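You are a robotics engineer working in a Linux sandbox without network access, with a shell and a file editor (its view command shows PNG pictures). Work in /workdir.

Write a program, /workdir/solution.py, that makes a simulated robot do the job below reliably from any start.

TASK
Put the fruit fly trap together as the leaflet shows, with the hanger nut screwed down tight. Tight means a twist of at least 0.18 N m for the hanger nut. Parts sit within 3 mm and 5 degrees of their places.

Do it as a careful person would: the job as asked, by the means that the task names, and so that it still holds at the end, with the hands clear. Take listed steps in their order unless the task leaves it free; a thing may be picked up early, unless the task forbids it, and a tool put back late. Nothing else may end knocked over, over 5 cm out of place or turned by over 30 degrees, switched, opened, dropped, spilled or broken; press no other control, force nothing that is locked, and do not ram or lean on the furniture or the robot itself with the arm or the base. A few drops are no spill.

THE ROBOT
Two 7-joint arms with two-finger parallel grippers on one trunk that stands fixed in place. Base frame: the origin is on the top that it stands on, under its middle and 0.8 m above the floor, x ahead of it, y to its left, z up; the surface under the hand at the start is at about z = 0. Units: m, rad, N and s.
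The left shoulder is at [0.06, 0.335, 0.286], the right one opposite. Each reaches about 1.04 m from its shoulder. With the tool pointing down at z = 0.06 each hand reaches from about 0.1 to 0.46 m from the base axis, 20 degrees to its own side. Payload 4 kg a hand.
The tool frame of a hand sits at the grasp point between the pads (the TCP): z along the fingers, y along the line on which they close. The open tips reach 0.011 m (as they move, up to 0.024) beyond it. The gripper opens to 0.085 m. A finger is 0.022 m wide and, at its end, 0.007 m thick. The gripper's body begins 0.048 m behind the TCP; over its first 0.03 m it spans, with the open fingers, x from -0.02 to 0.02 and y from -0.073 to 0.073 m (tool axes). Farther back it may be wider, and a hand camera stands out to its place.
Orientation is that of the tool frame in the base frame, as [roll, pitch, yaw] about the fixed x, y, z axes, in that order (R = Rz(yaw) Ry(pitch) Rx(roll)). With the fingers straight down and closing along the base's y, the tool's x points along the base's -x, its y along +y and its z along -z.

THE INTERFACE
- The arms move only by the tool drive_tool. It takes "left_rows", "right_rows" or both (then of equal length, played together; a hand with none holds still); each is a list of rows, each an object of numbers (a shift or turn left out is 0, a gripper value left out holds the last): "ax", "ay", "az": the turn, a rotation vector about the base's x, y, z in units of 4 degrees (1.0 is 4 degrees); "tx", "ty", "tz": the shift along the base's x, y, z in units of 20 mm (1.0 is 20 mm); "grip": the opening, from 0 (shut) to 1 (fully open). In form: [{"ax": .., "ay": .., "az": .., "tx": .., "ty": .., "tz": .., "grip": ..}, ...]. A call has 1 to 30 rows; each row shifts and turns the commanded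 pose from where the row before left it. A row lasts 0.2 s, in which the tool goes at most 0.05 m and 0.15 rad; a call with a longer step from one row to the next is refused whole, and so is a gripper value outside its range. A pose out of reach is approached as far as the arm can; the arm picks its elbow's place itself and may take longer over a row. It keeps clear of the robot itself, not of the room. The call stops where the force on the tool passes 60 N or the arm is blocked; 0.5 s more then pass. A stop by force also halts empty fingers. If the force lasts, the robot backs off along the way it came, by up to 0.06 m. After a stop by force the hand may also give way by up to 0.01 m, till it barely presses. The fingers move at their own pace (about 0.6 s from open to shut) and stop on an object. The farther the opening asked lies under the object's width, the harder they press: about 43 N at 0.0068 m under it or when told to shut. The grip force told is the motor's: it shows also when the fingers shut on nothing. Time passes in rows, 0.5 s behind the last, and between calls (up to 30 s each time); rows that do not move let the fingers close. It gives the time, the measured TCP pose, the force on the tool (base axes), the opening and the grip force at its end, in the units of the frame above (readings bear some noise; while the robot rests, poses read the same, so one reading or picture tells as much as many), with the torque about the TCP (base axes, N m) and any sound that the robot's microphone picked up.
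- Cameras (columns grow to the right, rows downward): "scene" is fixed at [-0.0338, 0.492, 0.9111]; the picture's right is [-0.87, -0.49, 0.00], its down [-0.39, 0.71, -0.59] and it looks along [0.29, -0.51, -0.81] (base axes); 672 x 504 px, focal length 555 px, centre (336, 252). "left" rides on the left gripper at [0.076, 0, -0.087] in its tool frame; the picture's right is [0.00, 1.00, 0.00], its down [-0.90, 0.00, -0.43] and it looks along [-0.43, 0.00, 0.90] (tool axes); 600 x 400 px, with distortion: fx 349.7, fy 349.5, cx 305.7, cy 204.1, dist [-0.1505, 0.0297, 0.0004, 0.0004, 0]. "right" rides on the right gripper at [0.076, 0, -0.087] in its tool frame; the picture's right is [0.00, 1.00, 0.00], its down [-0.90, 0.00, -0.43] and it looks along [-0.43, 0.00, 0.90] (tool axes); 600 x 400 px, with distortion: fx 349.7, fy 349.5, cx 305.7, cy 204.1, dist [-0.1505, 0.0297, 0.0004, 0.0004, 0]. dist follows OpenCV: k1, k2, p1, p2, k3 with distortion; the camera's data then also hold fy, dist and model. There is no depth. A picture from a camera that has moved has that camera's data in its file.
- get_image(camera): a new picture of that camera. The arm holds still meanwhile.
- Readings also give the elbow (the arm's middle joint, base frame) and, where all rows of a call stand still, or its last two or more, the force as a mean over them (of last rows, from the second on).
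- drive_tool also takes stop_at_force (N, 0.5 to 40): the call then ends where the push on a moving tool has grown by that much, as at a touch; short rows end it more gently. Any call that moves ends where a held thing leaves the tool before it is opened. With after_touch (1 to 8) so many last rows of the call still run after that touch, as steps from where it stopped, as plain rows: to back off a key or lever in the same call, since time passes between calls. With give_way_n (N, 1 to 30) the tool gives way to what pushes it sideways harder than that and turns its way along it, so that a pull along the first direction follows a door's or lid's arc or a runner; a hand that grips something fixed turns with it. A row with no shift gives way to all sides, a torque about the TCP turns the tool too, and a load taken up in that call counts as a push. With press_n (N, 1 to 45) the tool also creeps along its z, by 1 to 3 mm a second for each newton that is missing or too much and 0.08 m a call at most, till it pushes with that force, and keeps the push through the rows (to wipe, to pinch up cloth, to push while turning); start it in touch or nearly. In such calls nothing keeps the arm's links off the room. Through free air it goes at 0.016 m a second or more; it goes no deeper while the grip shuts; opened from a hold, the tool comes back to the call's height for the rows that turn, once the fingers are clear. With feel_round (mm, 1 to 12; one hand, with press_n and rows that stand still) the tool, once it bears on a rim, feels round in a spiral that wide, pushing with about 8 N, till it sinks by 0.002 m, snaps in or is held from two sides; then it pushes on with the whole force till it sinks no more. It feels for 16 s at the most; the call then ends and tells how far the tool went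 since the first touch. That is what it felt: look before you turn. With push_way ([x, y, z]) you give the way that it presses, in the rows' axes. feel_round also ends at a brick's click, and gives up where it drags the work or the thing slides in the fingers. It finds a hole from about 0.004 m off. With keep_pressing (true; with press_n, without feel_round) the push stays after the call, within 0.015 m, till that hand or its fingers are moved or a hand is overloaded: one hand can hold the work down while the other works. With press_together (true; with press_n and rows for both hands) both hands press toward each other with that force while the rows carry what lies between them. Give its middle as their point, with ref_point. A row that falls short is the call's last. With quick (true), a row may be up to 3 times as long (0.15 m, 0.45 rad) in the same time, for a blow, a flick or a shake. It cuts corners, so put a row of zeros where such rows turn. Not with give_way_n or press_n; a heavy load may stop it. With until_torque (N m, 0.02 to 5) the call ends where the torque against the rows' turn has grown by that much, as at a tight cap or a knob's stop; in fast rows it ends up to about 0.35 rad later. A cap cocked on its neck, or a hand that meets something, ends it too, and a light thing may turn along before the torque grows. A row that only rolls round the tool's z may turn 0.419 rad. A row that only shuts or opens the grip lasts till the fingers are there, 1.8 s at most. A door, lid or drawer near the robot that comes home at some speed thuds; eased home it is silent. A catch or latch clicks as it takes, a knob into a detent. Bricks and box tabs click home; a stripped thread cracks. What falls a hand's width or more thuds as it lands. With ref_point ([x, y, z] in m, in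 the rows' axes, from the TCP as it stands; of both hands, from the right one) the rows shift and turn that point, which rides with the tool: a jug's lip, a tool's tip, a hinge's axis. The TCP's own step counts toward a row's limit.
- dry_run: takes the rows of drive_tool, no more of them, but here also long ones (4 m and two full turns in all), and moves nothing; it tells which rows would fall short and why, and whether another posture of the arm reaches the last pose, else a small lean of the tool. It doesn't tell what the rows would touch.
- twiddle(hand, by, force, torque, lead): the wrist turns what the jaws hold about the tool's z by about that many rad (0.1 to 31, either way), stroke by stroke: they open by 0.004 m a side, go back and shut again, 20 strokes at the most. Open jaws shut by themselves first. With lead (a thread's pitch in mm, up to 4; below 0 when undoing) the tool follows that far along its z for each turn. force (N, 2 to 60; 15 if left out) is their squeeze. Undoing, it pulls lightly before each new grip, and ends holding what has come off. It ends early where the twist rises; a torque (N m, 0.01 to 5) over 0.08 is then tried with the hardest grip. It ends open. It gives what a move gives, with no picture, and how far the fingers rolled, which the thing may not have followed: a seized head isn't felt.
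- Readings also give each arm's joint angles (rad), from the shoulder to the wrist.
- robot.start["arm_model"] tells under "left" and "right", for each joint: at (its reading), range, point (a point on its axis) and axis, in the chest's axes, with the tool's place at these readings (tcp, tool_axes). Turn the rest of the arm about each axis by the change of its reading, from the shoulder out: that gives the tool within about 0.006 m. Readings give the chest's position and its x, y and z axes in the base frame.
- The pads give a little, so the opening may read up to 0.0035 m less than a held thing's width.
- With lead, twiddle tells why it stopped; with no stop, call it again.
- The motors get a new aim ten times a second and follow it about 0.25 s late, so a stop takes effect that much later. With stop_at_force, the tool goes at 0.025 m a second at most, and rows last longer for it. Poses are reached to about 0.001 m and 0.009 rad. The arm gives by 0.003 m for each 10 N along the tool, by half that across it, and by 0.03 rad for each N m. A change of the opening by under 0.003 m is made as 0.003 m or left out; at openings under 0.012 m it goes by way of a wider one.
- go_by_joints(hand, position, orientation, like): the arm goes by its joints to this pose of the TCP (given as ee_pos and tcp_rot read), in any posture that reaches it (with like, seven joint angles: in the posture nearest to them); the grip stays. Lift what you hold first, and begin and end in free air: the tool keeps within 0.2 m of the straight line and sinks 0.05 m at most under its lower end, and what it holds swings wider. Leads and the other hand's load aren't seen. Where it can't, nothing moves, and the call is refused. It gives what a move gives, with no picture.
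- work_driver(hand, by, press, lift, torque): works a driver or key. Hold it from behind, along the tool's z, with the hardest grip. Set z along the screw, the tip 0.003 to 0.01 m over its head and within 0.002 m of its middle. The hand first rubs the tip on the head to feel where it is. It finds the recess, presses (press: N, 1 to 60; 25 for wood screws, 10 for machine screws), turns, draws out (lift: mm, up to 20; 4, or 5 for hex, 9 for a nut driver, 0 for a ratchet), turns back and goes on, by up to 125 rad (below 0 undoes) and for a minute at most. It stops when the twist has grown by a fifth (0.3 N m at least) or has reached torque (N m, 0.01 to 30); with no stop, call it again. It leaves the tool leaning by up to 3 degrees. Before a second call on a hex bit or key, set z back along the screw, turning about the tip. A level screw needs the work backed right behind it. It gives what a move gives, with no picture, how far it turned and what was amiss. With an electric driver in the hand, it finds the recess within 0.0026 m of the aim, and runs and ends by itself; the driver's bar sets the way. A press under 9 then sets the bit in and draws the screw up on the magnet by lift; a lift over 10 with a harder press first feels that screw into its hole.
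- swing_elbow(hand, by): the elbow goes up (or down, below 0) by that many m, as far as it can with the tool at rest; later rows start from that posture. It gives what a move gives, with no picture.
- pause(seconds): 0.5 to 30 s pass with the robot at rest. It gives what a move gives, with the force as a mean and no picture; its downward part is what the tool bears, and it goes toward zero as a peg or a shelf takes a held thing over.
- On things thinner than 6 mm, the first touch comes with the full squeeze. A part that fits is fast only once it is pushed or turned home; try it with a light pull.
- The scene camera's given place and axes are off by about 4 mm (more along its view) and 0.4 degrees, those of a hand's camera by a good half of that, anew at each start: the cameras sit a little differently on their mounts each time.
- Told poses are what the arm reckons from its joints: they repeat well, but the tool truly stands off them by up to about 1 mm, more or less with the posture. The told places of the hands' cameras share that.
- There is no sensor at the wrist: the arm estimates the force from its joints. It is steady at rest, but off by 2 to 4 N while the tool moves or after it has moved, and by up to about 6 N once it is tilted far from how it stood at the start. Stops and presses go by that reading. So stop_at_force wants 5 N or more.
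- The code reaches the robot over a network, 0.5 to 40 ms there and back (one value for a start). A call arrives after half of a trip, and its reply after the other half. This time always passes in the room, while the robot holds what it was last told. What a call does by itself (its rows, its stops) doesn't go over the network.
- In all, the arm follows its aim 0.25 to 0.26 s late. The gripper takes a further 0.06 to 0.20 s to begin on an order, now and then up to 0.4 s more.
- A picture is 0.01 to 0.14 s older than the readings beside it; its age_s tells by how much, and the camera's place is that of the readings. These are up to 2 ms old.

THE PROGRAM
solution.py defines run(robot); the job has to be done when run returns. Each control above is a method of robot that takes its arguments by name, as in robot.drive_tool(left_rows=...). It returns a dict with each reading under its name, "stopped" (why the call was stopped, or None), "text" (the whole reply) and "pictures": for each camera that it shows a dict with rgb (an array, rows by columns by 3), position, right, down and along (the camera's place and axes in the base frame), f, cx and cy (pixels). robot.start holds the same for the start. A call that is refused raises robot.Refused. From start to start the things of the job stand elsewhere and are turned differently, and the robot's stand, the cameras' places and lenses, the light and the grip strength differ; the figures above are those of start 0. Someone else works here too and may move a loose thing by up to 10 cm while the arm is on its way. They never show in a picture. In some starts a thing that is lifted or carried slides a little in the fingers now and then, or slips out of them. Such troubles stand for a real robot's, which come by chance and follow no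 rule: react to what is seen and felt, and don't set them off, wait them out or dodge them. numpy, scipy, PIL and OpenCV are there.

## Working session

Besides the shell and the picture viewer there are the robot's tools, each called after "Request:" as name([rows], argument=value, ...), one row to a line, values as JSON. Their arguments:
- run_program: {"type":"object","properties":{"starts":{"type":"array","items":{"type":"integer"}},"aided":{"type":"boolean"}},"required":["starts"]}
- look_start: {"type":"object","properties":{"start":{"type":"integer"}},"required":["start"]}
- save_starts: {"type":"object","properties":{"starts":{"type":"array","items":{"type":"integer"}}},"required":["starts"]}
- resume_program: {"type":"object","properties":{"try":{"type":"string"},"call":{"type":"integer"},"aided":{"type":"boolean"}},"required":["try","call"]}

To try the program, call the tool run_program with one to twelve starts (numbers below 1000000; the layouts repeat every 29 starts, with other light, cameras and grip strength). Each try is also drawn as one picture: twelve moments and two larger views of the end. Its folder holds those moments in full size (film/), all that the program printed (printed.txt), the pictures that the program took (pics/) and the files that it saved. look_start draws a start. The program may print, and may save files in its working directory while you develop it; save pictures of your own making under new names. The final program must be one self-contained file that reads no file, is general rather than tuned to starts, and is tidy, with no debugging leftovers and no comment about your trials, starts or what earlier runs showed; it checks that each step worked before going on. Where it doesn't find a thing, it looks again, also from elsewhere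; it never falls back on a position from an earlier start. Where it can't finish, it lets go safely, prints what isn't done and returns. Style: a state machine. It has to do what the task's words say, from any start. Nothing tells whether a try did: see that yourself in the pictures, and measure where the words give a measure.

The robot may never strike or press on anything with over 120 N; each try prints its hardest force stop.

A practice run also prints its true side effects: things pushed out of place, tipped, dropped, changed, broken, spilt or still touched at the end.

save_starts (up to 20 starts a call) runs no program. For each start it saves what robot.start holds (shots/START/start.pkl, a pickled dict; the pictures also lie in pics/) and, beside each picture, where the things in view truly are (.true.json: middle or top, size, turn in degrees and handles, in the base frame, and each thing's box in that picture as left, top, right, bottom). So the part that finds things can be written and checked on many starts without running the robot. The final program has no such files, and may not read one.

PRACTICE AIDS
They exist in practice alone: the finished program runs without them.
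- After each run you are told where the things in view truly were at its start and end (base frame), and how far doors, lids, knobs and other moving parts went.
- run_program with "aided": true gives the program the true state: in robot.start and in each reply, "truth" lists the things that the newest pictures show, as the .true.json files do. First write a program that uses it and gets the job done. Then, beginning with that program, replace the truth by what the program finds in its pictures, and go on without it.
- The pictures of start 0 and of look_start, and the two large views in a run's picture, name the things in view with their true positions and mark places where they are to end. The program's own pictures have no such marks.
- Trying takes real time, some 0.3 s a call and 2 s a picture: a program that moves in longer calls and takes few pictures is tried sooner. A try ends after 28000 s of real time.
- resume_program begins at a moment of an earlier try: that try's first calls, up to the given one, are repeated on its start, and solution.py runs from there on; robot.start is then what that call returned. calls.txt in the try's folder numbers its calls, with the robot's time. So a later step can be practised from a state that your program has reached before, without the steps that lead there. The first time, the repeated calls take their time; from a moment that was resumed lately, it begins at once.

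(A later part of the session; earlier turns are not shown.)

Request:
run_program(starts=[51,64,47,68,31,34,32,48,36,56,44,37], aided=true)

```text
start 51: the program ran to its end; ended at 1096 s after 487 calls; force stops 0; side effects: none; picture: runs/036_start51/film.png
truly, at the start (base frame, m): strainer disc middle [0.235, -0.245, 0.027], turned -90.0 degrees; lure holder middle [0.244, -0.35, 0.025], turned -94.0 degrees; lure ring middle [0.151, -0.202, 0.031], turned 11.0 degrees; trap sleeve middle [0.2, 0.119, 0.049], turned -79.0 degrees; entry plate middle [0.235, -0.125, 0.031], turned -90.0 degrees; rain shield middle [0.245, 0.268, 0.033], turned -90.0 degrees; hanger nut middle [0.26, 0.365, 0.029], turned -21.0 degrees; sack top middle [0.654, -0.245, 0.332]; trap leaflet middle [0.433, 0.224, 0.167], turned -91.0 degrees; pouch top middle [0.469, -0.107, 0.127]; worm castings sack middle [0.593, -0.221, 0.106], turned -125.0 degrees; mycorrhizae pouch middle [0.409, -0.072, 0.054], turned -121.0 degrees; mulch bucket middle [0.755, -0.575, 0.185], turned -115.0 degrees; trap leaflet stand middle [0.428, 0.225, 0.017], turned -90.0 degrees; measuring jug middle [0.45, -0.66, 0.073], turned -130.0 degrees; trap base middle [0.235, 0.005, 0.094], turned -90.0 degrees
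truly, at the end (base frame, m): strainer disc middle [0.239, 0.002, 0.043], turned 163.0 degrees; lure holder middle [0.24, 0.001, 0.065], turned 149.0 degrees; trap sleeve middle [0.24, 0.002, 0.079], turned -90.0 degrees; rain shield middle [0.24, 0.002, 0.143], turned -103.0 degrees; hanger nut middle [0.24, 0.001, 0.18], turned 147.0 degrees; grow bag rim middle [0.079, 0.586, 0.193]; open grow bag middle [0.079, 0.586, 0.077], turned -90.0 degrees; plant label middle [0.22, -0.615, 0.001], turned -75.0 degrees; ball of twine middle [0.24, -0.78, 0.035], turned -90.0 degrees; potting scoop middle [0.285, -0.47, 0.021], turned -28.0 degrees
strainer disc: in place
lure holder: in place
lure ring: in place
sleeve: in place
entry plate: in place
rain shield: in place
hanger nut, set_down: the right arm fell short of its goal
hanger nut, set_down: the right arm fell short of its goal
hanger nut: in place
The trap is together and the hanger nut is tight.

start 64: the program ran to its end; ended at 1282 s after 575 calls; force stops 0; side effects: none; picture: runs/036_start64/film.png
truly, at the start (base frame, m): strainer disc middle [0.235, -0.245, 0.027], turned -90.0 degrees; lure holder middle [0.28, -0.338, 0.025], turned -90.0 degrees; lure ring middle [0.157, -0.319, 0.031], turned 25.0 degrees; trap sleeve middle [0.254, 0.147, 0.049], turned -2.0 degrees; entry plate middle [0.235, -0.125, 0.031], turned -90.0 degrees; rain shield middle [0.245, 0.268, 0.033], turned -90.0 degrees; hanger nut middle [0.288, 0.38, 0.029], turned 101.0 degrees; trap leaflet middle [0.433, 0.224, 0.167], turned -91.0 degrees; pouch top middle [0.469, -0.107, 0.127]; measuring spoon middle [0.46, 0.056, 0.004], turned -25.0 degrees; mycorrhizae pouch middle [0.409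, -0.072, 0.054], turned -121.0 degrees; sack top middle [0.654, -0.245, 0.332]; trap leaflet stand middle [0.428, 0.225, 0.017], turned -90.0 degrees; worm castings sack middle [0.593, -0.221, 0.106], turned -125.0 degrees; trap base middle [0.235, 0.005, 0.094], turned -90.0 degrees; full water bottle middle [0.783, 0.08, 0.163], turned -87.0 degrees
truly, at the end (base frame, m): strainer disc middle [0.242, 0.001, 0.043], turned 164.0 degrees; lure holder middle [0.243, 0.001, 0.065], turned -41.0 degrees; trap sleeve middle [0.243, 0.002, 0.079], turned -30.0 degrees; rain shield middle [0.243, 0.001, 0.143], turned -126.0 degrees; hanger nut middle [0.243, 0.001, 0.18], turned -24.0 degrees; grow bag rim middle [0.079, 0.586, 0.193]; open grow bag middle [0.079, 0.586, 0.077], turned -90.0 degrees; plant label middle [0.22, -0.615, 0.001], turned -75.0 degrees; ball of twine middle [0.24, -0.78, 0.035], turned -90.0 degrees; potting scoop middle [0.285, -0.47, 0.021], turned -28.0 degrees; small spray bottle trigger middle [0.23, -0.964, 0.18], turned to -0.0 degrees (shut 0.0, open 20.0)
truly, parts that move: small spray bottle trigger turns from 0 (shut) to 20 (open) degrees: -0 at the start, -0 to -0 on the way, -0 at the end
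strainer disc: in place
lure holder: in place
lure ring, align: the right arm was stopped: stopped (right hand): the held thing left the tool; the commanded pose is now the measured one
lure ring: in place
sleeve: in place
entry plate: in place
rain shield, align: the right arm was stopped: stopped in row 5 (right hand): the held thing left the tool; the commanded pose is now the measured one
rain shield: in place
hanger nut, locate: the hanger nut is not to be seen
hanger nut, inspect: it is not on the trap
hanger nut: in place
The trap is together and the hanger nut is tight.

start 47: the program ran to its end; ended at 1229 s after 529 calls; force stops 0; side effects: none; picture: runs/036_start47/film.png
truly, at the start (base frame, m): strainer disc middle [0.235, -0.195, 0.027], turned -90.0 degrees; lure ring middle [0.221, -0.278, 0.031], turned 154.0 degrees; trap sleeve middle [0.16, 0.165, 0.049], turned 179.0 degrees; entry plate middle [0.235, -0.075, 0.031], turned -90.0 degrees; rain shield middle [0.245, 0.318, 0.033], turned -90.0 degrees; hanger nut middle [0.149, 0.413, 0.029], turned -152.0 degrees; trap leaflet middle [0.433, 0.274, 0.167], turned -91.0 degrees; sack top middle [0.654, -0.195, 0.332]; pouch top middle [0.469, -0.057, 0.127]; trap leaflet stand middle [0.428, 0.275, 0.017], turned -90.0 degrees; measuring spoon middle [0.46, 0.106, 0.004], turned -25.0 degrees; worm castings sack middle [0.593, -0.171, 0.106], turned -125.0 degrees; mycorrhizae pouch middle [0.409, -0.022, 0.054], turned -121.0 degrees; bottle cap middle [0.783, 0.13, 0.321], turned -87.0 degrees; trap base middle [0.235, 0.055, 0.094], turned -90.0 degrees; trap work board middle [0.235, 0.055, 0.008], turned -90.0 degrees
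truly, at the end (base frame, m): strainer disc middle [0.245, 0.047, 0.043], turned 120.0 degrees; trap sleeve middle [0.245, 0.047, 0.079], turned -160.0 degrees; rain shield middle [0.245, 0.047, 0.143], turned -43.0 degrees; hanger nut middle [0.245, 0.047, 0.18], turned 137.0 degrees; grow bag rim middle [0.079, 0.636, 0.193]; open grow bag middle [0.079, 0.636, 0.077], turned -90.0 degrees; ball of twine middle [0.24, -0.73, 0.035], turned -90.0 degrees; plant label middle [0.22, -0.565, 0.001], turned -75.0 degrees; small spray bottle middle [0.22, -0.885, 0.112], turned 110.0 degrees; potting scoop middle [0.285, -0.42, 0.021], turned -28.0 degrees
strainer disc: in place
lure holder: in place
lure ring: in place
sleeve: in place
entry plate: in place
rain shield: in place
hanger nut, approach: the left arm fell short of its goal
hanger nut: in place
The trap is together and the hanger nut is tight.

start 68: the program ran to its end; ended at 1151 s after 508 calls; force stops 0; side effects: none; picture: runs/036_start68/film.png
truly, at the start (base frame, m): strainer disc middle [0.285, -0.145, 0.027], turned -90.0 degrees; lure holder middle [0.307, -0.231, 0.025], turned -49.0 degrees; lure ring middle [0.199, -0.172, 0.031], turned -20.0 degrees; trap sleeve middle [0.253, 0.229, 0.049], turned -30.0 degrees; entry plate middle [0.266, -0.022, 0.031], turned 12.0 degrees; rain shield middle [0.295, 0.368, 0.033], turned -90.0 degrees; hanger nut middle [0.22, 0.488, 0.029], turned 138.0 degrees; trap leaflet middle [0.483, 0.324, 0.167], turned -91.0 degrees; trap leaflet stand middle [0.478, 0.325, 0.017], turned -90.0 degrees; pouch top middle [0.519, -0.007, 0.127]; measuring spoon middle [0.51, 0.156, 0.004], turned -25.0 degrees; mycorrhizae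 pouch middle [0.459, 0.028, 0.054], turned -121.0 degrees; sack top middle [0.704, -0.145, 0.332]; trap base middle [0.285, 0.105, 0.094], turned -90.0 degrees; trap work board middle [0.285, 0.105, 0.008], turned -90.0 degrees; worm castings sack middle [0.643, -0.121, 0.106], turned -125.0 degrees
truly, at the end (base frame, m): strainer disc middle [0.295, 0.1, 0.043], turned -97.0 degrees; lure holder middle [0.296, 0.1, 0.065], turned 165.0 degrees; trap sleeve middle [0.295, 0.101, 0.079], turned -60.0 degrees; rain shield middle [0.295, 0.101, 0.143], turned -6.0 degrees; hanger nut middle [0.295, 0.1, 0.18], turned 36.0 degrees; grow bag rim middle [0.129, 0.686, 0.193]; open grow bag middle [0.129, 0.686, 0.077], turned -90.0 degrees; small spray bottle middle [0.27, -0.835, 0.112], turned 110.0 degrees; plant label middle [0.27, -0.515, 0.001], turned -75.0 degrees
strainer disc: in place
lure holder: in place
lure ring: in place
sleeve, grasp: it is not between the fingers
sleeve: in place
entry plate: in place
rain shield, grasp: the right arm was stopped: stopped in row 5 (right hand): the held thing left the tool; the commanded pose is now the measured one
rain shield: in place
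hanger nut: in place
The trap is together and the hanger nut is tight.

start 31: the program ran to its end; ended at 1142 s after 520 calls; force stops 0; side effects: none; picture: runs/036_start31/film.png
truly, at the start (base frame, m): strainer disc middle [0.285, -0.195, 0.027], turned -90.0 degrees; lure holder middle [0.33, -0.288, 0.025], turned -90.0 degrees; lure ring middle [0.157, -0.225, 0.015], turned 86.0 degrees; trap sleeve middle [0.323, 0.195, 0.049], turned -87.0 degrees; entry plate middle [0.285, -0.075, 0.031], turned -90.0 degrees; rain shield middle [0.295, 0.318, 0.033], turned -90.0 degrees; hanger nut middle [0.192, 0.471, 0.014], turned 97.0 degrees; pouch top middle [0.519, -0.057, 0.127]; trap leaflet middle [0.483, 0.274, 0.167], turned -91.0 degrees; sack top middle [0.704, -0.195, 0.332]; mycorrhizae pouch middle [0.459, -0.022, 0.054], turned -121.0 degrees; worm castings sack middle [0.643, -0.171, 0.106], turned -125.0 degrees; trap leaflet stand middle [0.478, 0.275, 0.017], turned -90.0 degrees; measuring spoon middle [0.51, 0.106, 0.004], turned -25.0 degrees; trap base middle [0.285, 0.055, 0.094], turned -90.0 degrees; trap work board middle [0.285, 0.055, 0.008], turned -90.0 degrees
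truly, at the end (base frame, m): strainer disc middle [0.292, 0.044, 0.043], turned -97.0 degrees; trap sleeve middle [0.292, 0.045, 0.079], turned -112.0 degrees; rain shield middle [0.293, 0.044, 0.143], turned -114.0 degrees; hanger nut middle [0.292, 0.045, 0.18], turned -50.0 degrees; grow bag rim middle [0.129, 0.636, 0.193]; open grow bag middle [0.129, 0.636, 0.077], turned -90.0 degrees; ball of twine middle [0.29, -0.73, 0.035], turned -90.0 degrees; plant label middle [0.27, -0.565, 0.001], turned -75.0 degrees; small spray bottle middle [0.27, -0.885, 0.112], turned 110.0 degrees
strainer disc: in place
lure holder: in place
lure ring: in place
sleeve: in place
entry plate: in place
rain shield: in place
hanger nut, set_down: the left arm fell short of its goal
hanger nut, grasp: it is not between the fingers
hanger nut: in place
The trap is together and the hanger nut is tight.

start 34: the program ran to its end; ended at 1554 s after 638 calls; force stops 0; side effects: trap nut on the floor; picture: runs/036_start34/film.png
truly, at the start (base frame, m): strainer disc middle [0.278, -0.132, 0.027], turned 93.0 degrees; lure holder middle [0.33, -0.238, 0.025], turned -90.0 degrees; lure ring middle [0.154, -0.194, 0.015], turned -82.0 degrees; trap sleeve middle [0.285, 0.233, 0.049], turned -90.0 degrees; entry plate middle [0.285, -0.025, 0.031], turned -90.0 degrees; rain shield middle [0.295, 0.368, 0.033], turned -90.0 degrees; hanger nut middle [0.268, 0.555, 0.014], turned -101.0 degrees; trap leaflet middle [0.483, 0.324, 0.167], turned -91.0 degrees; pouch top middle [0.519, -0.007, 0.127]; trap leaflet stand middle [0.478, 0.325, 0.017], turned -90.0 degrees; sack top middle [0.704, -0.145, 0.332]; worm castings sack middle [0.643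, -0.121, 0.106], turned -125.0 degrees; mycorrhizae pouch middle [0.459, 0.028, 0.054], turned -121.0 degrees; measuring spoon middle [0.51, 0.156, 0.004], turned -25.0 degrees; trap base middle [0.285, 0.105, 0.094], turned -90.0 degrees; trap work board middle [0.285, 0.105, 0.008], turned -90.0 degrees
truly, at the end (base frame, m): strainer disc middle [0.283, 0.1, 0.043], turned 107.0 degrees; trap sleeve middle [0.283, 0.1, 0.079], turned -61.0 degrees; rain shield middle [0.283, 0.1, 0.143], turned -75.0 degrees; grow bag rim middle [0.129, 0.686, 0.193]; open grow bag middle [0.129, 0.686, 0.077], turned -90.0 degrees; ball of twine middle [0.29, -0.68, 0.035], turned -90.0 degrees; small spray bottle middle [0.27, -0.835, 0.112], turned 110.0 degrees; plant label middle [0.27, -0.515, 0.001], turned -75.0 degrees
strainer disc: in place
lure holder: in place
lure ring, align: the right arm was stopped: stopped (right hand): the held thing left the tool; the commanded pose is now the measured one
lure ring: in place
sleeve, thread: it meets no seat
sleeve: in place
entry plate: in place
rain shield: in place
hanger nut, set_down: it has left the fingers
hanger nut, locate: the hanger nut is not to be seen
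hanger nut, inspect: it is not on the trap
hanger nut, locate: the hanger nut is not to be seen
hanger nut, inspect: it is not on the trap
hanger nut, locate: the hanger nut is not to be seen
hanger nut, inspect: it is not on the trap
hanger nut, approach: it is not where it was seen
hanger nut, locate: the hanger nut is not to be seen
hanger nut, inspect: it is not on the trap
hanger nut, locate: the hanger nut is not to be seen
hanger nut, inspect: it is not on the trap
Not done: hanger nut.

start 32: the program ran to its end; ended at 1041 s after 471 calls; force stops 0; side effects: none; picture: runs/036_start32/film.png
truly, at the start (base frame, m): strainer disc middle [0.19, -0.207, 0.027], turned -127.0 degrees; lure holder middle [0.28, -0.288, 0.025], turned -90.0 degrees; lure ring middle [0.143, -0.067, 0.031], turned -136.0 degrees; trap sleeve middle [0.235, 0.183, 0.049], turned -90.0 degrees; entry plate middle [0.235, -0.075, 0.031], turned -90.0 degrees; rain shield middle [0.245, 0.318, 0.033], turned -90.0 degrees; hanger nut middle [0.158, 0.198, 0.029], turned 64.0 degrees; sack top middle [0.654, -0.195, 0.332]; trap leaflet middle [0.433, 0.274, 0.167], turned -91.0 degrees; worm castings sack middle [0.593, -0.171, 0.106], turned -125.0 degrees; pouch top middle [0.469, -0.057, 0.127]; trap leaflet stand middle [0.428, 0.275, 0.017], turned -90.0 degrees; mycorrhizae pouch middle [0.409, -0.022, 0.054], turned -121.0 degrees; trap base middle [0.235, 0.055, 0.094], turned -90.0 degrees; trap work board middle [0.235, 0.055, 0.008], turned -90.0 degrees; part-used water bottle middle [0.802, -0.04, 0.163], turned -122.0 degrees
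truly, at the end (base frame, m): strainer disc middle [0.241, 0.046, 0.043], turned 180.0 degrees; trap sleeve middle [0.24, 0.046, 0.079], turned -128.0 degrees; rain shield middle [0.241, 0.047, 0.143], turned -127.0 degrees; hanger nut middle [0.241, 0.046, 0.18], turned 146.0 degrees; grow bag rim middle [0.079, 0.636, 0.193]; open grow bag middle [0.079, 0.636, 0.077], turned -90.0 degrees; ball of twine middle [0.24, -0.73, 0.035], turned -90.0 degrees; plant label middle [0.22, -0.565, 0.001], turned -75.0 degrees; small spray bottle middle [0.22, -0.885, 0.112], turned 110.0 degrees; potting scoop middle [0.285, -0.42, 0.021], turned -28.0 degrees
strainer disc: in place
lure holder: in place
lure ring: in place
sleeve: in place
entry plate: in place
rain shield: in place
hanger nut, approach: the left arm fell short of its goal
hanger nut: in place
The trap is together and the hanger nut is tight.

start 48: the program ran to its end; ended at 1126 s after 477 calls; force stops 0; side effects: none; picture: runs/036_start48/film.png
truly, at the start (base frame, m): strainer disc middle [0.235, -0.195, 0.027], turned -90.0 degrees; lure holder middle [0.28, -0.288, 0.025], turned -90.0 degrees; lure ring middle [0.193, -0.288, 0.031], turned -90.0 degrees; trap sleeve middle [0.189, 0.187, 0.049], turned -100.0 degrees; entry plate middle [0.198, -0.075, 0.031], turned 33.0 degrees; rain shield middle [0.245, 0.318, 0.033], turned -90.0 degrees; hanger nut middle [0.156, 0.347, 0.029], turned 96.0 degrees; bottle cap middle [0.783, 0.13, 0.321], turned -87.0 degrees; pouch top middle [0.469, -0.057, 0.127]; sack top middle [0.654, -0.195, 0.332]; trap leaflet middle [0.433, 0.274, 0.167], turned -91.0 degrees; full water bottle middle [0.783, 0.13, 0.163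], turned -87.0 degrees; mycorrhizae pouch middle [0.409, -0.022, 0.054], turned -121.0 degrees; worm castings sack middle [0.593, -0.171, 0.106], turned -125.0 degrees; part-used water bottle middle [0.802, -0.04, 0.163], turned -122.0 degrees; trap leaflet stand middle [0.428, 0.275, 0.017], turned -90.0 degrees
truly, at the end (base frame, m): strainer disc middle [0.242, 0.054, 0.043], turned 131.0 degrees; trap sleeve middle [0.242, 0.054, 0.079], turned -119.0 degrees; rain shield middle [0.242, 0.055, 0.143], turned -90.0 degrees; hanger nut middle [0.242, 0.054, 0.18], turned 176.0 degrees; grow bag rim middle [0.079, 0.636, 0.193]; open grow bag middle [0.079, 0.636, 0.077], turned -90.0 degrees; ball of twine middle [0.24, -0.73, 0.035], turned -90.0 degrees; plant label middle [0.22, -0.565, 0.001], turned -75.0 degrees; small spray bottle middle [0.22, -0.885, 0.112], turned 110.0 degrees; potting scoop middle [0.285, -0.42, 0.021], turned -28.0 degrees
strainer disc: in place
lure holder: in place
lure ring: in place
sleeve: in place
entry plate: in place
rain shield: in place
hanger nut: in place
The trap is together and the hanger nut is tight.

start 36: the program ran to its end; ended at 1219 s after 545 calls; force stops 0; side effects: none; picture: runs/036_start36/film.png
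truly, at the start (base frame, m): strainer disc middle [0.285, -0.195, 0.027], turned -90.0 degrees; lure holder middle [0.181, -0.306, 0.021], turned -95.0 degrees; lure ring middle [0.243, -0.288, 0.031], turned -90.0 degrees; trap sleeve middle [0.295, 0.193, 0.049], turned -4.0 degrees; entry plate middle [0.285, -0.075, 0.031], turned -90.0 degrees; rain shield middle [0.295, 0.318, 0.033], turned -90.0 degrees; hanger nut middle [0.281, 0.409, 0.029], turned 67.0 degrees; trap leaflet middle [0.483, 0.274, 0.167], turned -91.0 degrees; sack top middle [0.704, -0.195, 0.332]; trap leaflet stand middle [0.478, 0.275, 0.017], turned -90.0 degrees; pouch top middle [0.519, -0.057, 0.127]; mycorrhizae pouch middle [0.459, -0.022, 0.054], turned -121.0 degrees; trap base middle [0.285, 0.055, 0.094], turned -90.0 degrees; worm castings sack middle [0.643, -0.171, 0.106], turned -125.0 degrees; trap work board middle [0.285, 0.055, 0.008], turned -90.0 degrees; potting scoop middle [0.335, -0.42, 0.021], turned -28.0 degrees
truly, at the end (base frame, m): strainer disc middle [0.294, 0.051, 0.043], turned -126.0 degrees; lure ring middle [0.294, 0.051, 0.074], turned -149.0 degrees; trap sleeve middle [0.294, 0.052, 0.079], turned -67.0 degrees; entry plate middle [0.294, 0.052, 0.123], turned -132.0 degrees; rain shield middle [0.294, 0.052, 0.143], turned -153.0 degrees; hanger nut middle [0.294, 0.052, 0.18], turned -150.0 degrees; grow bag rim middle [0.129, 0.636, 0.193]; open grow bag middle [0.129, 0.636, 0.077], turned -90.0 degrees; ball of twine middle [0.29, -0.73, 0.035], turned -90.0 degrees; plant label middle [0.27, -0.565, 0.001], turned -75.0 degrees; small spray bottle middle [0.27, -0.885, 0.112], turned 110.0 degrees
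strainer disc: in place
lure holder: in place
lure ring: in place
sleeve: in place
entry plate: in place
rain shield: in place
hanger nut, approach: it is not where it was seen
hanger nut, align: the left arm was stopped: stopped in row 5 (left hand): the held thing left the tool; the commanded pose is now the measured one
hanger nut: in place
The trap is together and the hanger nut is tight.

start 56: the program ran to its end; ended at 963 s after 444 calls; force stops 0; side effects: none; picture: runs/036_start56/film.png
truly, at the start (base frame, m): strainer disc middle [0.282, -0.209, 0.027], turned 8.0 degrees; lure holder middle [0.18, -0.275, 0.02], turned -49.0 degrees; lure ring middle [0.191, -0.108, 0.031], turned -130.0 degrees; trap sleeve middle [0.285, 0.183, 0.049], turned -90.0 degrees; entry plate middle [0.285, -0.075, 0.031], turned -90.0 degrees; rain shield middle [0.271, 0.37, 0.033], turned 152.0 degrees; hanger nut middle [0.202, 0.249, 0.029], turned -95.0 degrees; sack top middle [0.704, -0.195, 0.332]; pouch top middle [0.519, -0.057, 0.127]; worm castings sack middle [0.643, -0.171, 0.106], turned -125.0 degrees; trap leaflet middle [0.483, 0.274, 0.167], turned -91.0 degrees; mycorrhizae pouch middle [0.459, -0.022, 0.054], turned -121.0 degrees; trap leaflet stand middle [0.478, 0.275, 0.017], turned -90.0 degrees; potting scoop middle [0.335, -0.42, 0.021], turned -28.0 degrees; trap base middle [0.285, 0.055, 0.094], turned -90.0 degrees; trap work board middle [0.285, 0.055, 0.008], turned -90.0 degrees
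truly, at the end (base frame, m): strainer disc middle [0.293, 0.046, 0.043], turned -26.0 degrees; lure holder middle [0.293, 0.046, 0.065], turned 160.0 degrees; trap sleeve middle [0.294, 0.046, 0.079], turned -124.0 degrees; rain shield middle [0.293, 0.047, 0.143], turned 123.0 degrees; hanger nut middle [0.294, 0.046, 0.18], turned -152.0 degrees; grow bag rim middle [0.129, 0.636, 0.193]; open grow bag middle [0.129, 0.636, 0.077], turned -90.0 degrees; plant label middle [0.27, -0.565, 0.001], turned -75.0 degrees; small spray bottle middle [0.27, -0.885, 0.112], turned 110.0 degrees
strainer disc: in place
lure holder, align: the right arm was stopped: stopped (right hand): the held thing left the tool; the commanded pose is now the measured one
lure holder: in place
lure ring: in place
sleeve: in place
entry plate: in place
rain shield: in place
hanger nut: in place
The trap is together and the hanger nut is tight.

start 44: the program ran to its end; ended at 1305 s after 618 calls; force stops 0; side effects: none; picture: runs/036_start44/film.png
truly, at the start (base frame, m): strainer disc middle [0.285, -0.245, 0.027], turned -90.0 degrees; lure holder middle [0.193, -0.14, 0.025], turned -37.0 degrees; lure ring middle [0.154, -0.222, 0.015], turned -82.0 degrees; trap sleeve middle [0.226, 0.134, 0.049], turned 177.0 degrees; entry plate middle [0.285, -0.125, 0.031], turned -90.0 degrees; rain shield middle [0.202, 0.327, 0.033], turned -155.0 degrees; hanger nut middle [0.341, 0.158, 0.029], turned 117.0 degrees; potting scoop middle [0.335, -0.47, 0.021], turned -28.0 degrees; pouch top middle [0.519, -0.107, 0.127]; measuring jug middle [0.5, -0.66, 0.073], turned -130.0 degrees; trap leaflet middle [0.483, 0.224, 0.167], turned -91.0 degrees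; sack top middle [0.704, -0.245, 0.332]; mycorrhizae pouch middle [0.459, -0.072, 0.054], turned -121.0 degrees; worm castings sack middle [0.643, -0.221, 0.106], turned -125.0 degrees; plant label middle [0.27, -0.615, 0.001], turned -75.0 degrees; trap base middle [0.285, 0.005, 0.094], turned -90.0 degrees
truly, at the end (base frame, m): strainer disc middle [0.343, 0.041, 0.043], turned 73.0 degrees; trap sleeve middle [0.342, 0.041, 0.079], turned -44.0 degrees; rain shield middle [0.343, 0.042, 0.143], turned 72.0 degrees; hanger nut middle [0.342, 0.042, 0.18], turned -72.0 degrees; grow bag rim middle [0.129, 0.586, 0.193]; open grow bag middle [0.129, 0.586, 0.077], turned -90.0 degrees; plant label middle [0.27, -0.615, 0.001], turned -75.0 degrees
strainer disc: in place
lure holder: in place
lure ring, grasp: the right arm was stopped: stopped in row 6 (right hand): the held thing left the tool; the commanded pose is now the measured one
lure ring: in place
sleeve: in place
entry plate: in place
rain shield, grasp: the right arm was stopped: stopped in row 6 (right hand): the held thing left the tool; the commanded pose is now the measured one
rain shield: in place
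hanger nut, tighten: the fingers have lost the eye
hanger nut, inspect: it sits 0.5 mm and 0 degrees off its seat
hanger nut, tighten: the fingers have lost the eye
hanger nut, inspect: it sits 0.7 mm and 1 degrees off its seat
hanger nut: in place
The trap is together and the hanger nut is tight.

start 37: the program ran to its end; ended at 1187 s after 515 calls; force stops 0; side effects: none; picture: runs/036_start37/film.png
truly, at the start (base frame, m): strainer disc middle [0.285, -0.195, 0.027], turned -90.0 degrees; lure holder middle [0.259, -0.286, 0.025], turned -149.0 degrees; trap sleeve middle [0.285, 0.183, 0.049], turned -90.0 degrees; entry plate middle [0.221, -0.076, 0.031], turned 28.0 degrees; rain shield middle [0.21, 0.307, 0.033], turned -172.0 degrees; hanger nut middle [0.345, 0.32, 0.029], turned 25.0 degrees; sack top middle [0.704, -0.195, 0.332]; pouch top middle [0.519, -0.057, 0.127]; trap leaflet middle [0.483, 0.274, 0.167], turned -91.0 degrees; mycorrhizae pouch middle [0.459, -0.022, 0.054], turned -121.0 degrees; worm castings sack middle [0.643, -0.171, 0.106], turned -125.0 degrees; trap base middle [0.285, 0.055, 0.094], turned -90.0 degrees; trap leaflet stand middle [0.478, 0.275, 0.017], turned -90.0 degrees; trap work board middle [0.285, 0.055, 0.008], turned -90.0 degrees; potting scoop middle [0.335, -0.42, 0.021], turned -28.0 degrees; bottle cap middle [0.833, 0.13, 0.321], turned -87.0 degrees
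truly, at the end (base frame, m): strainer disc middle [0.286, 0.054, 0.043], turned -74.0 degrees; trap sleeve middle [0.286, 0.055, 0.079], turned -91.0 degrees; rain shield middle [0.285, 0.055, 0.143], turned -177.0 degrees; hanger nut middle [0.285, 0.054, 0.18], turned -176.0 degrees; grow bag rim middle [0.129, 0.636, 0.193]; open grow bag middle [0.129, 0.636, 0.077], turned -90.0 degrees; plant label middle [0.27, -0.565, 0.001], turned -75.0 degrees; small spray bottle middle [0.27, -0.885, 0.112], turned 110.0 degrees
strainer disc: in place
lure holder: in place
lure ring: in place
sleeve: in place
entry plate: in place
rain shield: in place
hanger nut, set_down: the left arm was stopped: stopped (left hand): the held thing left the tool; the commanded pose is now the measured one
hanger nut, locate: the hanger nut is not to be seen
hanger nut, inspect: it is not on the trap
hanger nut: in place
The trap is together and the hanger nut is tight.
```

```bash
cd /workdir; grep -c BUG runs/036_*/log.txt; grep "TIGHT\|REFUSED" runs/036_*/log.txt | cut -c1-260; for s in 51 47 31 32; do echo == $s; grep -B7 "fell short" runs/036_start$s/log.txt | cut -c1-200; done
```

```text
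runs/036_start31/log.txt:0
runs/036_start32/log.txt:0
runs/036_start34/log.txt:0
runs/036_start36/log.txt:0
runs/036_start37/log.txt:0
runs/036_start44/log.txt:0
runs/036_start47/log.txt:0
runs/036_start48/log.txt:0
runs/036_start51/log.txt:0
runs/036_start56/log.txt:0
runs/036_start64/log.txt:0
runs/036_start68/log.txt:0
runs/036_start31/log.txt:[360   772] REFUSED go_by_joints it found no way there; nothing moved
runs/036_start31/log.txt:[365   785] REFUSED go_by_joints it found no way there; nothing moved
runs/036_start32/log.txt:[110   273] REFUSED go_by_joints it found no way there; nothing moved
runs/036_start32/log.txt:[283   581] REFUSED go_by_joints it found no way there; nothing moved
runs/036_start32/log.txt:[285   585] TIGHT route left room -4 [153.0, 363.7, 300.9] [[157.4, 139.7, 265.0]]
runs/036_start34/log.txt:[106   262] REFUSED go_by_joints it found no way there; nothing moved
runs/036_start34/log.txt:[408   830] REFUSED go_by_joints it found no way there; nothing moved
runs/036_start36/log.txt:[109   264] REFUSED go_by_joints it found no way there; nothing moved
runs/036_start36/log.txt:[138   324] REFUSED go_by_joints it found no way there; nothing moved
runs/036_start37/log.txt:[108   268] REFUSED go_by_joints it found no way there; nothing moved
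runs/036_start37/log.txt:[419   929] REFUSED go_by_joints it found no way there; nothing moved
runs/036_start44/log.txt:[346   766] REFUSED go_by_joints it found no way there; nothing moved
runs/036_start47/log.txt:[ 72   196] REFUSED go_by_joints it found no way there; nothing moved
runs/036_start47/log.txt:[117   292] REFUSED go_by_joints it found no way there; nothing moved
runs/036_start47/log.txt:[294   628] REFUSED go_by_joints it found no way there; nothing moved
runs/036_start47/log.txt:[372   832] REFUSED go_by_joints it found no way there; nothing moved
runs/036_start47/log.txt:[374   837] TIGHT route left room -27 [122.6, 77.2, 330.0] [[260.0, 300.0, 330.0], [245.6, -77.6, 265.0]]
runs/036_start47/log.txt:[406   929] REFUSED go_by_joints it found no way there; nothing moved
runs/036_start48/log.txt:[149   368] REFUSED go_by_joints it found no way there; nothing moved
runs/036_start51/log.txt:[ 74   214] REFUSED go_by_joints it found no way there; nothing moved
runs/036_start51/log.txt:[113   297] REFUSED go_by_joints it found no way there; nothing moved
runs/036_start51/log.txt:[332   721] REFUSED go_by_joints it found no way there; nothing moved
runs/036_start51/log.txt:[336   724] REFUSED go_by_joints it found no way there; nothing moved
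runs/036_start64/log.txt:[ 73   208] REFUSED go_by_joints it found no way there; nothing moved
runs/036_start64/log.txt:[173   398] REFUSED go_by_joints it found no way there; nothing moved
runs/036_start64/log.txt:[430   922] REFUSED go_by_joints it found no way there; nothing moved
== 51
[324   711]    drive r {'stop_at_force': 6}  [214.4, 157.3, 43.8] h0 F [-0.9, 0.3, -0.2] Tz 0.36 op 0.0429 
[325   711]   fit grasp [69] hanger nut sup 0.62 [190.6, 158.1, 27.7] d [-1.9, 0.6, -0.6] t89.9 ERR [-1.0, 0.1, -1.3] tilt 90/90 
[327   713]    drive r  grip [213.0, 157.9, 44.2] h0 F [-0.1, -1.1, -0.6] Tz 0.2 op 0.0275 
[328   715] STATE set_down hanger nut right 64 cost 4.5 cpu 134 real 1329 board 
[329   715]   fit in_the_hand [70] hanger nut sup 0.61 [213.6, 157.7, 128.1] t89.4 ERR [-1.0, -0.3, -1.7] tilt 89/90
[331   721]    go_by r   [202.7, 122.5, 315.1] h-3 F [0.1, 1.5, 0.0] Tz 0.13 op 0.0275 
[332   721] REFUSED go_by_joints it found no way there; nothing moved
[333   723] PRINT hanger nut, set_down: the right arm fell short of its goal
[333   723] STATE recover hanger nut right 64 cost 1.0 cpu 137 real 1347 board 
[334   724] STATE set_down hanger nut right 64 cost 1.0 cpu 137 real 1348 board 
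[335   724]   fit in_the_hand [71] hanger nut sup 0.53 [178.6, 124.0, 273.1] t48.8 ERR [0.3, -1.3, -2.8] tilt 49/49
[336   724] REFUSED go_by_joints it found no way there; nothing moved
[337   727] PRINT hanger nut, set_down: the right arm fell short of its goal
== 47
[364   815]    drive r {'stop_at_force': 6}  [193.6, -90.1, 49.4] h15 F [-0.2, -0.3, -1.4] Tz 0.0 op 0.0273 stopped in row 7 (right hand): the force on the tool changed by as much as was asked; the co
[365   816]    drive r {'stop_at_force': 6}  [193.7, -90.0, 49.2] h15 F [-0.3, 0.2, 0.1] Tz -0.02 op 0.0273 stopped in row 3 (right hand): the force on the tool changed by as much as was asked; the co
[366   817]    drive r  grip [193.6, -90.0, 49.1] h15 F [-0.2, 0.7, -0.8] Tz -0.02 op 0.0417 
[367   819] STATE approach hanger nut right -90 cost 10.0 cpu 152 real 1463 board [234.5, 56.5]
[369   828]    go_by r   [99.4, -600.1, 380.1] h0 F [-0.5, 1.6, -1.9] Tz 0.04 op 0.0417 
[371   832]    go_by l   [108.0, 422.8, 451.5] h5 F [0.2, 1.8, 3.2] Tz 0.08 op 0.0849 
[372   832] REFUSED go_by_joints it found no way there; nothing moved
[373   837] PRINT hanger nut, approach: the left arm fell short of its goal
== 31
[353   762]    drive l {'stop_at_force': 6}  [301.5, -120.2, 93.5] h-120 F [-0.1, 1.9, -1.5] Tz -0.04 op 0.0429 
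[354   764]    drive l {'stop_at_force': 6}  [313.5, -99.7, 43.7] h-120 F [1.4, 1.2, 1.4] Tz 0.12 op 0.0429 
[355   764]   fit grasp [77] hanger nut sup 0.67 [326.0, -80.2, 28.1] d [0.8, 0.2, -0.1] t89.8 ERR [1.6, -1.1, -0.9] tilt 90/90 
[356   766]    drive l  grip [313.6, -99.8, 43.8] h-120 F [1.5, 1.3, 1.6] Tz 0.12 op 0.0273 
[357   768] STATE set_down hanger nut left 64 cost 4.1 cpu 155 real 1424 board 
[358   768]   fit in_the_hand [78] hanger nut sup 0.66 [315.4, -100.3, 127.8] t90.1 ERR [1.9, -0.1, -1.2] tilt 90/90
[360   772] REFUSED go_by_joints it found no way there; nothing moved
[361   777] PRINT hanger nut, set_down: the left arm fell short of its goal
== 32
[279   567]   fit find_trap [60, 61] moved 0.6 [235.4, 55.5, 15.0] ERR [-0.6, 0.5, -0.5] tilt 0/0
[279   567]   fit on_the_rod [60, 61] rain shield sup 0.58 [235.5, 55.6, 125.2] t0.3 ERR [-1.6, 0.6, 0.2] tilt 0/0
[279   567] PRINT rain shield: in place
[279   567] STATE approach hanger nut right 37 cost 0.2 cpu 95 real 1056 board [240.0, 55.9]
[280   576]    go_by r   [100.0, -599.6, 380.0] h-0 F [-2.1, -0.3, 1.0] Tz -0.05 op 0.0439 
[282   581]    go_by l   [138.4, 428.3, 322.6] h-65 F [0.8, 0.9, 0.3] Tz -0.06 op 0.0852 
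[283   581] REFUSED go_by_joints it found no way there; nothing moved
[284   584] PRINT hanger nut, approach: the left arm fell short of its goal
```

```bash
cd /workdir && awk '/rain shield: in place/{p=1} p' runs/036_start34/log.txt | cut -c1-200 | head -50; echo; grep "find_trap" runs/036_start44/log.txt | cut -c1-140
```

```text
[359   706] PRINT rain shield: in place
[359   706] STATE approach hanger nut right 37 cost 0.3 cpu 110 real 1313 board [284.7, 105.6]
[360   712]    go_by r   [259.5, -300.6, 351.0] h34 F [0.8, 1.9, 0.2] Tz 0.01 op 0.0441 
[361   715]    go_by r   [99.1, -600.3, 380.2] h0 F [1.9, 1.0, 0.0] Tz 0.12 op 0.0441 
[363   719]    go_by l   [296.2, 538.1, 264.7] h-12 F [-2.2, -1.9, 0.1] Tz -0.26 op 0.0853 
[365   726]    drive l {'stop_at_force': 12}  [295.5, 538.2, 132.7] h-12 F [-1.4, 0.4, -0.1] Tz -0.43 op 0.0853 
[366   727]    drive l  grip [295.6, 538.3, 132.8] h-12 F [-1.4, 0.4, -0.1] Tz -0.42 op 0.0853 
[370   729]   search [71, 72] hanger nut sup 0.96 [268.1, 553.7, 14.0] t89 ERR [0.1, -1.3, -0.0] tilt 89/90
[370   729] STATE grasp hanger nut left -108 cost 10.2 cpu 122 real 1353 board 
[371   741]    drive l  grip [295.8, 538.1, 132.8] h-12 F [-1.3, -2.1, 1.3] Tz -0.48 op 0.0409 
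[373   745]    drive l {'stop_at_force': 6}  [297.7, 530.3, 82.2] h-10 F [-0.7, -0.4, 2.0] Tz -0.35 op 0.0409 
[374   748]    drive l {'stop_at_force': 6}  [282.4, 547.1, 30.9] h-10 F [-0.2, -1.1, 1.4] Tz -0.32 op 0.0409 
[375   748]   fit grasp [73] hanger nut sup 0.52 [285.4, 550.2, 13.3] d [-0.9, -0.5, -0.4] t89.2 ERR [-0.8, -1.8, -0.4] tilt 89/90 
[376   749]    drive l  grip [282.6, 547.1, 31.2] h-10 F [0.0, -1.1, 1.4] Tz -0.37 op 0.0281 
[377   751] STATE set_down hanger nut left -108 cost 10.2 cpu 122 real 1375 board 
[378   751]   fit in_the_hand [74] hanger nut sup 0.63 [299.0, 533.3, 112.5] t87.9 ERR [-2.1, -0.5, -0.8] tilt 88/90
[380   767]    go_by l   [312.0, -102.1, 264.7] h30 F [-1.2, 0.0, 1.5] Tz -0.18 op 0.0275 
[382   774]    drive l {'stop_at_force': 12}  [312.0, -101.8, 147.2] h30 F [-1.9, -0.5, 1.8] Tz -0.19 op 0.0275 
[383   774]   fit in_the_hand [75] hanger nut sup 0.77 [313.6, -102.7, 127.9] t90.7 ERR [-1.6, -2.6, -1.3] tilt 91/93
[385   780]    drive l {'stop_at_force': 6}  [299.8, -109.0, 56.4] h30 F [-1.2, -0.4, 1.4] Tz 0.02 op 0.0275 
[386   782]    drive l {'stop_at_force': 6}  [300.4, -108.9, 46.6] h30 F [-1.6, -1.8, 1.4] Tz -0.16 op 0.0275 stopped in row 8 (left hand): the force on the tool changed by as much as was asked; the c
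[387   783]    drive l {'stop_at_force': 6}  [300.5, -109.1, 46.6] h30 F [-0.7, -0.9, 1.8] Tz -0.15 op 0.0275 stopped in row 4 (left hand): the force on the tool changed by as much as was asked; the c
[388   784]    drive l  grip [300.5, -109.0, 46.4] h30 F [-0.7, -1.0, 1.5] Tz -0.17 op 0.0409 
[389   786] STATE approach hanger nut left -108 cost 9.1 cpu 132 real 1452 board [284.7, 105.6]
[391   796]    go_by l   [255.3, -125.7, 264.6] h-151 F [-0.7, -0.4, 0.4] Tz -0.31 op 0.0409 
[393   803]    drive l {'stop_at_force': 12}  [256.4, -125.2, 144.7] h-151 F [-0.4, 0.3, 0.6] Tz -0.39 op 0.0409 
[394   804]    drive l  grip [256.3, -125.3, 144.9] h-151 F [-0.5, 0.4, 0.5] Tz -0.4 op 0.0853 
[398   806]   search [76, 77] hanger nut sup 0.85 [287.0, -116.9, 28.6] t90 ERR [-1.0, -0.9, -0.4] tilt 90/90
[398   806] STATE grasp hanger nut left 64 cost 4.7 cpu 141 real 1481 board 
[399   816]    drive l  grip [256.7, -75.2, 165.0] h-151 F [-0.3, -1.7, 0.6] Tz -0.15 op 0.0435 
[401   820]    drive l {'stop_at_force': 6}  [258.1, -122.5, 93.9] h-152 F [-1.0, -0.2, 1.5] Tz -0.18 op 0.0435 
[402   823]    drive l {'stop_at_force': 6}  [282.6, -117.0, 44.4] h-151 F [-0.2, -2.0, 2.0] Tz -0.16 op 0.0435 
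[403   823]   fit grasp [78] hanger nut sup 0.56 [303.8, -107.1, 28.0] d [0.6, 1.0, -0.7] t89.9 ERR [-0.4, 0.1, -1.0] tilt 90/90 
[404   824]    drive l  grip [282.5, -117.0, 44.4] h-151 F [-0.2, -1.9, 2.1] Tz -0.17 op 0.0281 
[405   826] STATE set_down hanger nut left 64 cost 4.7 cpu 141 real 1498 board 
[406   826]   fit in_the_hand [79] hanger nut sup 0.50 [278.4, -114.7, 129.1] t88.9 ERR [-0.9, -1.4, 0.5] tilt 89/90
[408   830] REFUSED go_by_joints it found no way there; nothing moved
[411   843]    drive l {'stop_at_force': 12}  [169.6, -168.9, 160.3] h-0 F [-0.3, -0.1, -1.5] Tz -0.09 op 0.0 stopped in row 22 (left hand): the held thing left the tool; the commanded pose is now the
[412   845]    drive l {'stop_at_force': 12}  [169.7, -168.8, 136.5] h-0 F [0.5, -1.5, 0.2] Tz 0.12 op 0.0 
[413   845] PRINT hanger nut, set_down: it has left the fingers
[413   845] STATE recover hanger nut left 64 cost 1.4 cpu 144 real 1532 board 
[415   847]    drive l  grip [169.7, -168.9, 136.7] h0 F [1.2, -1.2, -0.4] Tz -0.01 op 0.0435 
[416   849] STATE locate hanger nut left 64 cost 1.4 cpu 144 real 1535 board 
[417   854]    go_by l   [209.6, -148.3, 265.0] h30 F [-0.6, -0.9, -0.2] Tz -0.28 op 0.0435 
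[419   855]   search [81] hanger nut sup 0.34 [218.0, -106.9, 29.7] t87 ERR [368.0, 263.1, 810.7] tilt 87/0
[420   862]    go_by l   [294.2, 267.4, 265.4] h30 F [-0.4, -1.0, 0.4] Tz -0.34 op 0.0435 
[422   863]   search [81, 82] hanger nut sup 0.36 [302.3, 308.8, 29.3] t87 ERR [452.3, 678.8, 810.3] tilt 87/0
[423   870]    go_by l   [294.8, 456.9, 265.3] h30 F [-0.4, -1.2, -0.2] Tz -0.32 op 0.0435 
[425   871]   search [82, 83] hanger nut sup 0.38 [342.7, 563.0, 19.1] t10 ERR [492.7, 933.0, 800.1] tilt 10/0
[426   878]    go_by l   [183.8, 397.0, 264.8] h30 F [-0.1, -1.2, 0.5] Tz -0.26 op 0.0435 

[ 74   201]   fit find_trap [17, 18] moved 0.6 [284.7, 6.3, 15.0] ERR [-0.3, 1.3, -0.5] tilt 0/0
[ 89   232]   fit find_trap [20, 21] moved 0.8 [284.3, 7.0, 15.0] ERR [-0.7, 2.0, -0.5] tilt 0/0
[110   268]   fit find_trap [25, 26] moved 0.4 [284.5, 7.2, 15.0] ERR [-0.5, 2.2, -0.5] tilt 0/0
[127   299]   fit find_trap [28, 29] moved 0.3 [284.7, 7.4, 15.0] ERR [-0.3, 1.4, -0.5] tilt 0/0
[169   380]   fit find_trap [37, 38] moved 0.3 [284.6, 7.8, 15.0] ERR [-0.4, 1.8, -0.5] tilt 0/0
[185   408]   fit find_trap [40, 41] moved 0.3 [284.8, 7.6, 15.0] ERR [-0.2, 1.6, -0.5] tilt 0/0
[205   454]   fit find_trap [45, 46] moved 0.1 [284.9, 7.4, 15.0] ERR [-0.1, 1.4, -0.5] tilt 0/0
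[221   482]   fit find_trap [48, 49] moved 0.7 [284.2, 7.5, 15.0] ERR [-0.8, 1.5, -0.5] tilt 0/0
[242   529]   fit find_trap [53, 54] moved 0.2 [284.1, 7.3, 15.0] ERR [-0.9, 1.3, 0.5] tilt 0/0
[258   555]   fit find_trap [56, 57] moved 0.5 [284.5, 7.7, 15.0] ERR [-0.5, 1.7, -0.5] tilt 0/0
[305   671]   fit find_trap [65, 66] moved 0.7 [283.9, 7.3, 15.0] ERR [-1.1, 1.3, -0.5] tilt 0/0
[322   697]   fit find_trap [68, 69] moved 0.5 [283.6, 6.9, 15.0] ERR [-1.4, 0.9, -0.5] tilt 0/0
[387   857]   fit find_trap [80, 81] moved 0.7 [284.0, 7.5, 15.0] ERR [-1.0, 1.5, 0.5] tilt 0/0
[505  1132]   fit find_trap [83, 84] moved 31.3 [312.3, 20.7, 15.0] ERR [-0.7, 1.7, -0.5] tilt 0/0
[588  1261]   fit find_trap [88, 89] moved 33.3 [338.9, 40.8, 15.0] ERR [-0.1, 1.8, -0.5] tilt 0/0
[616  1296]   fit find_trap [93, 94] moved 3.9 [342.1, 42.9, 15.0] ERR [0.1, 0.9, 0.5] tilt 0/0
```

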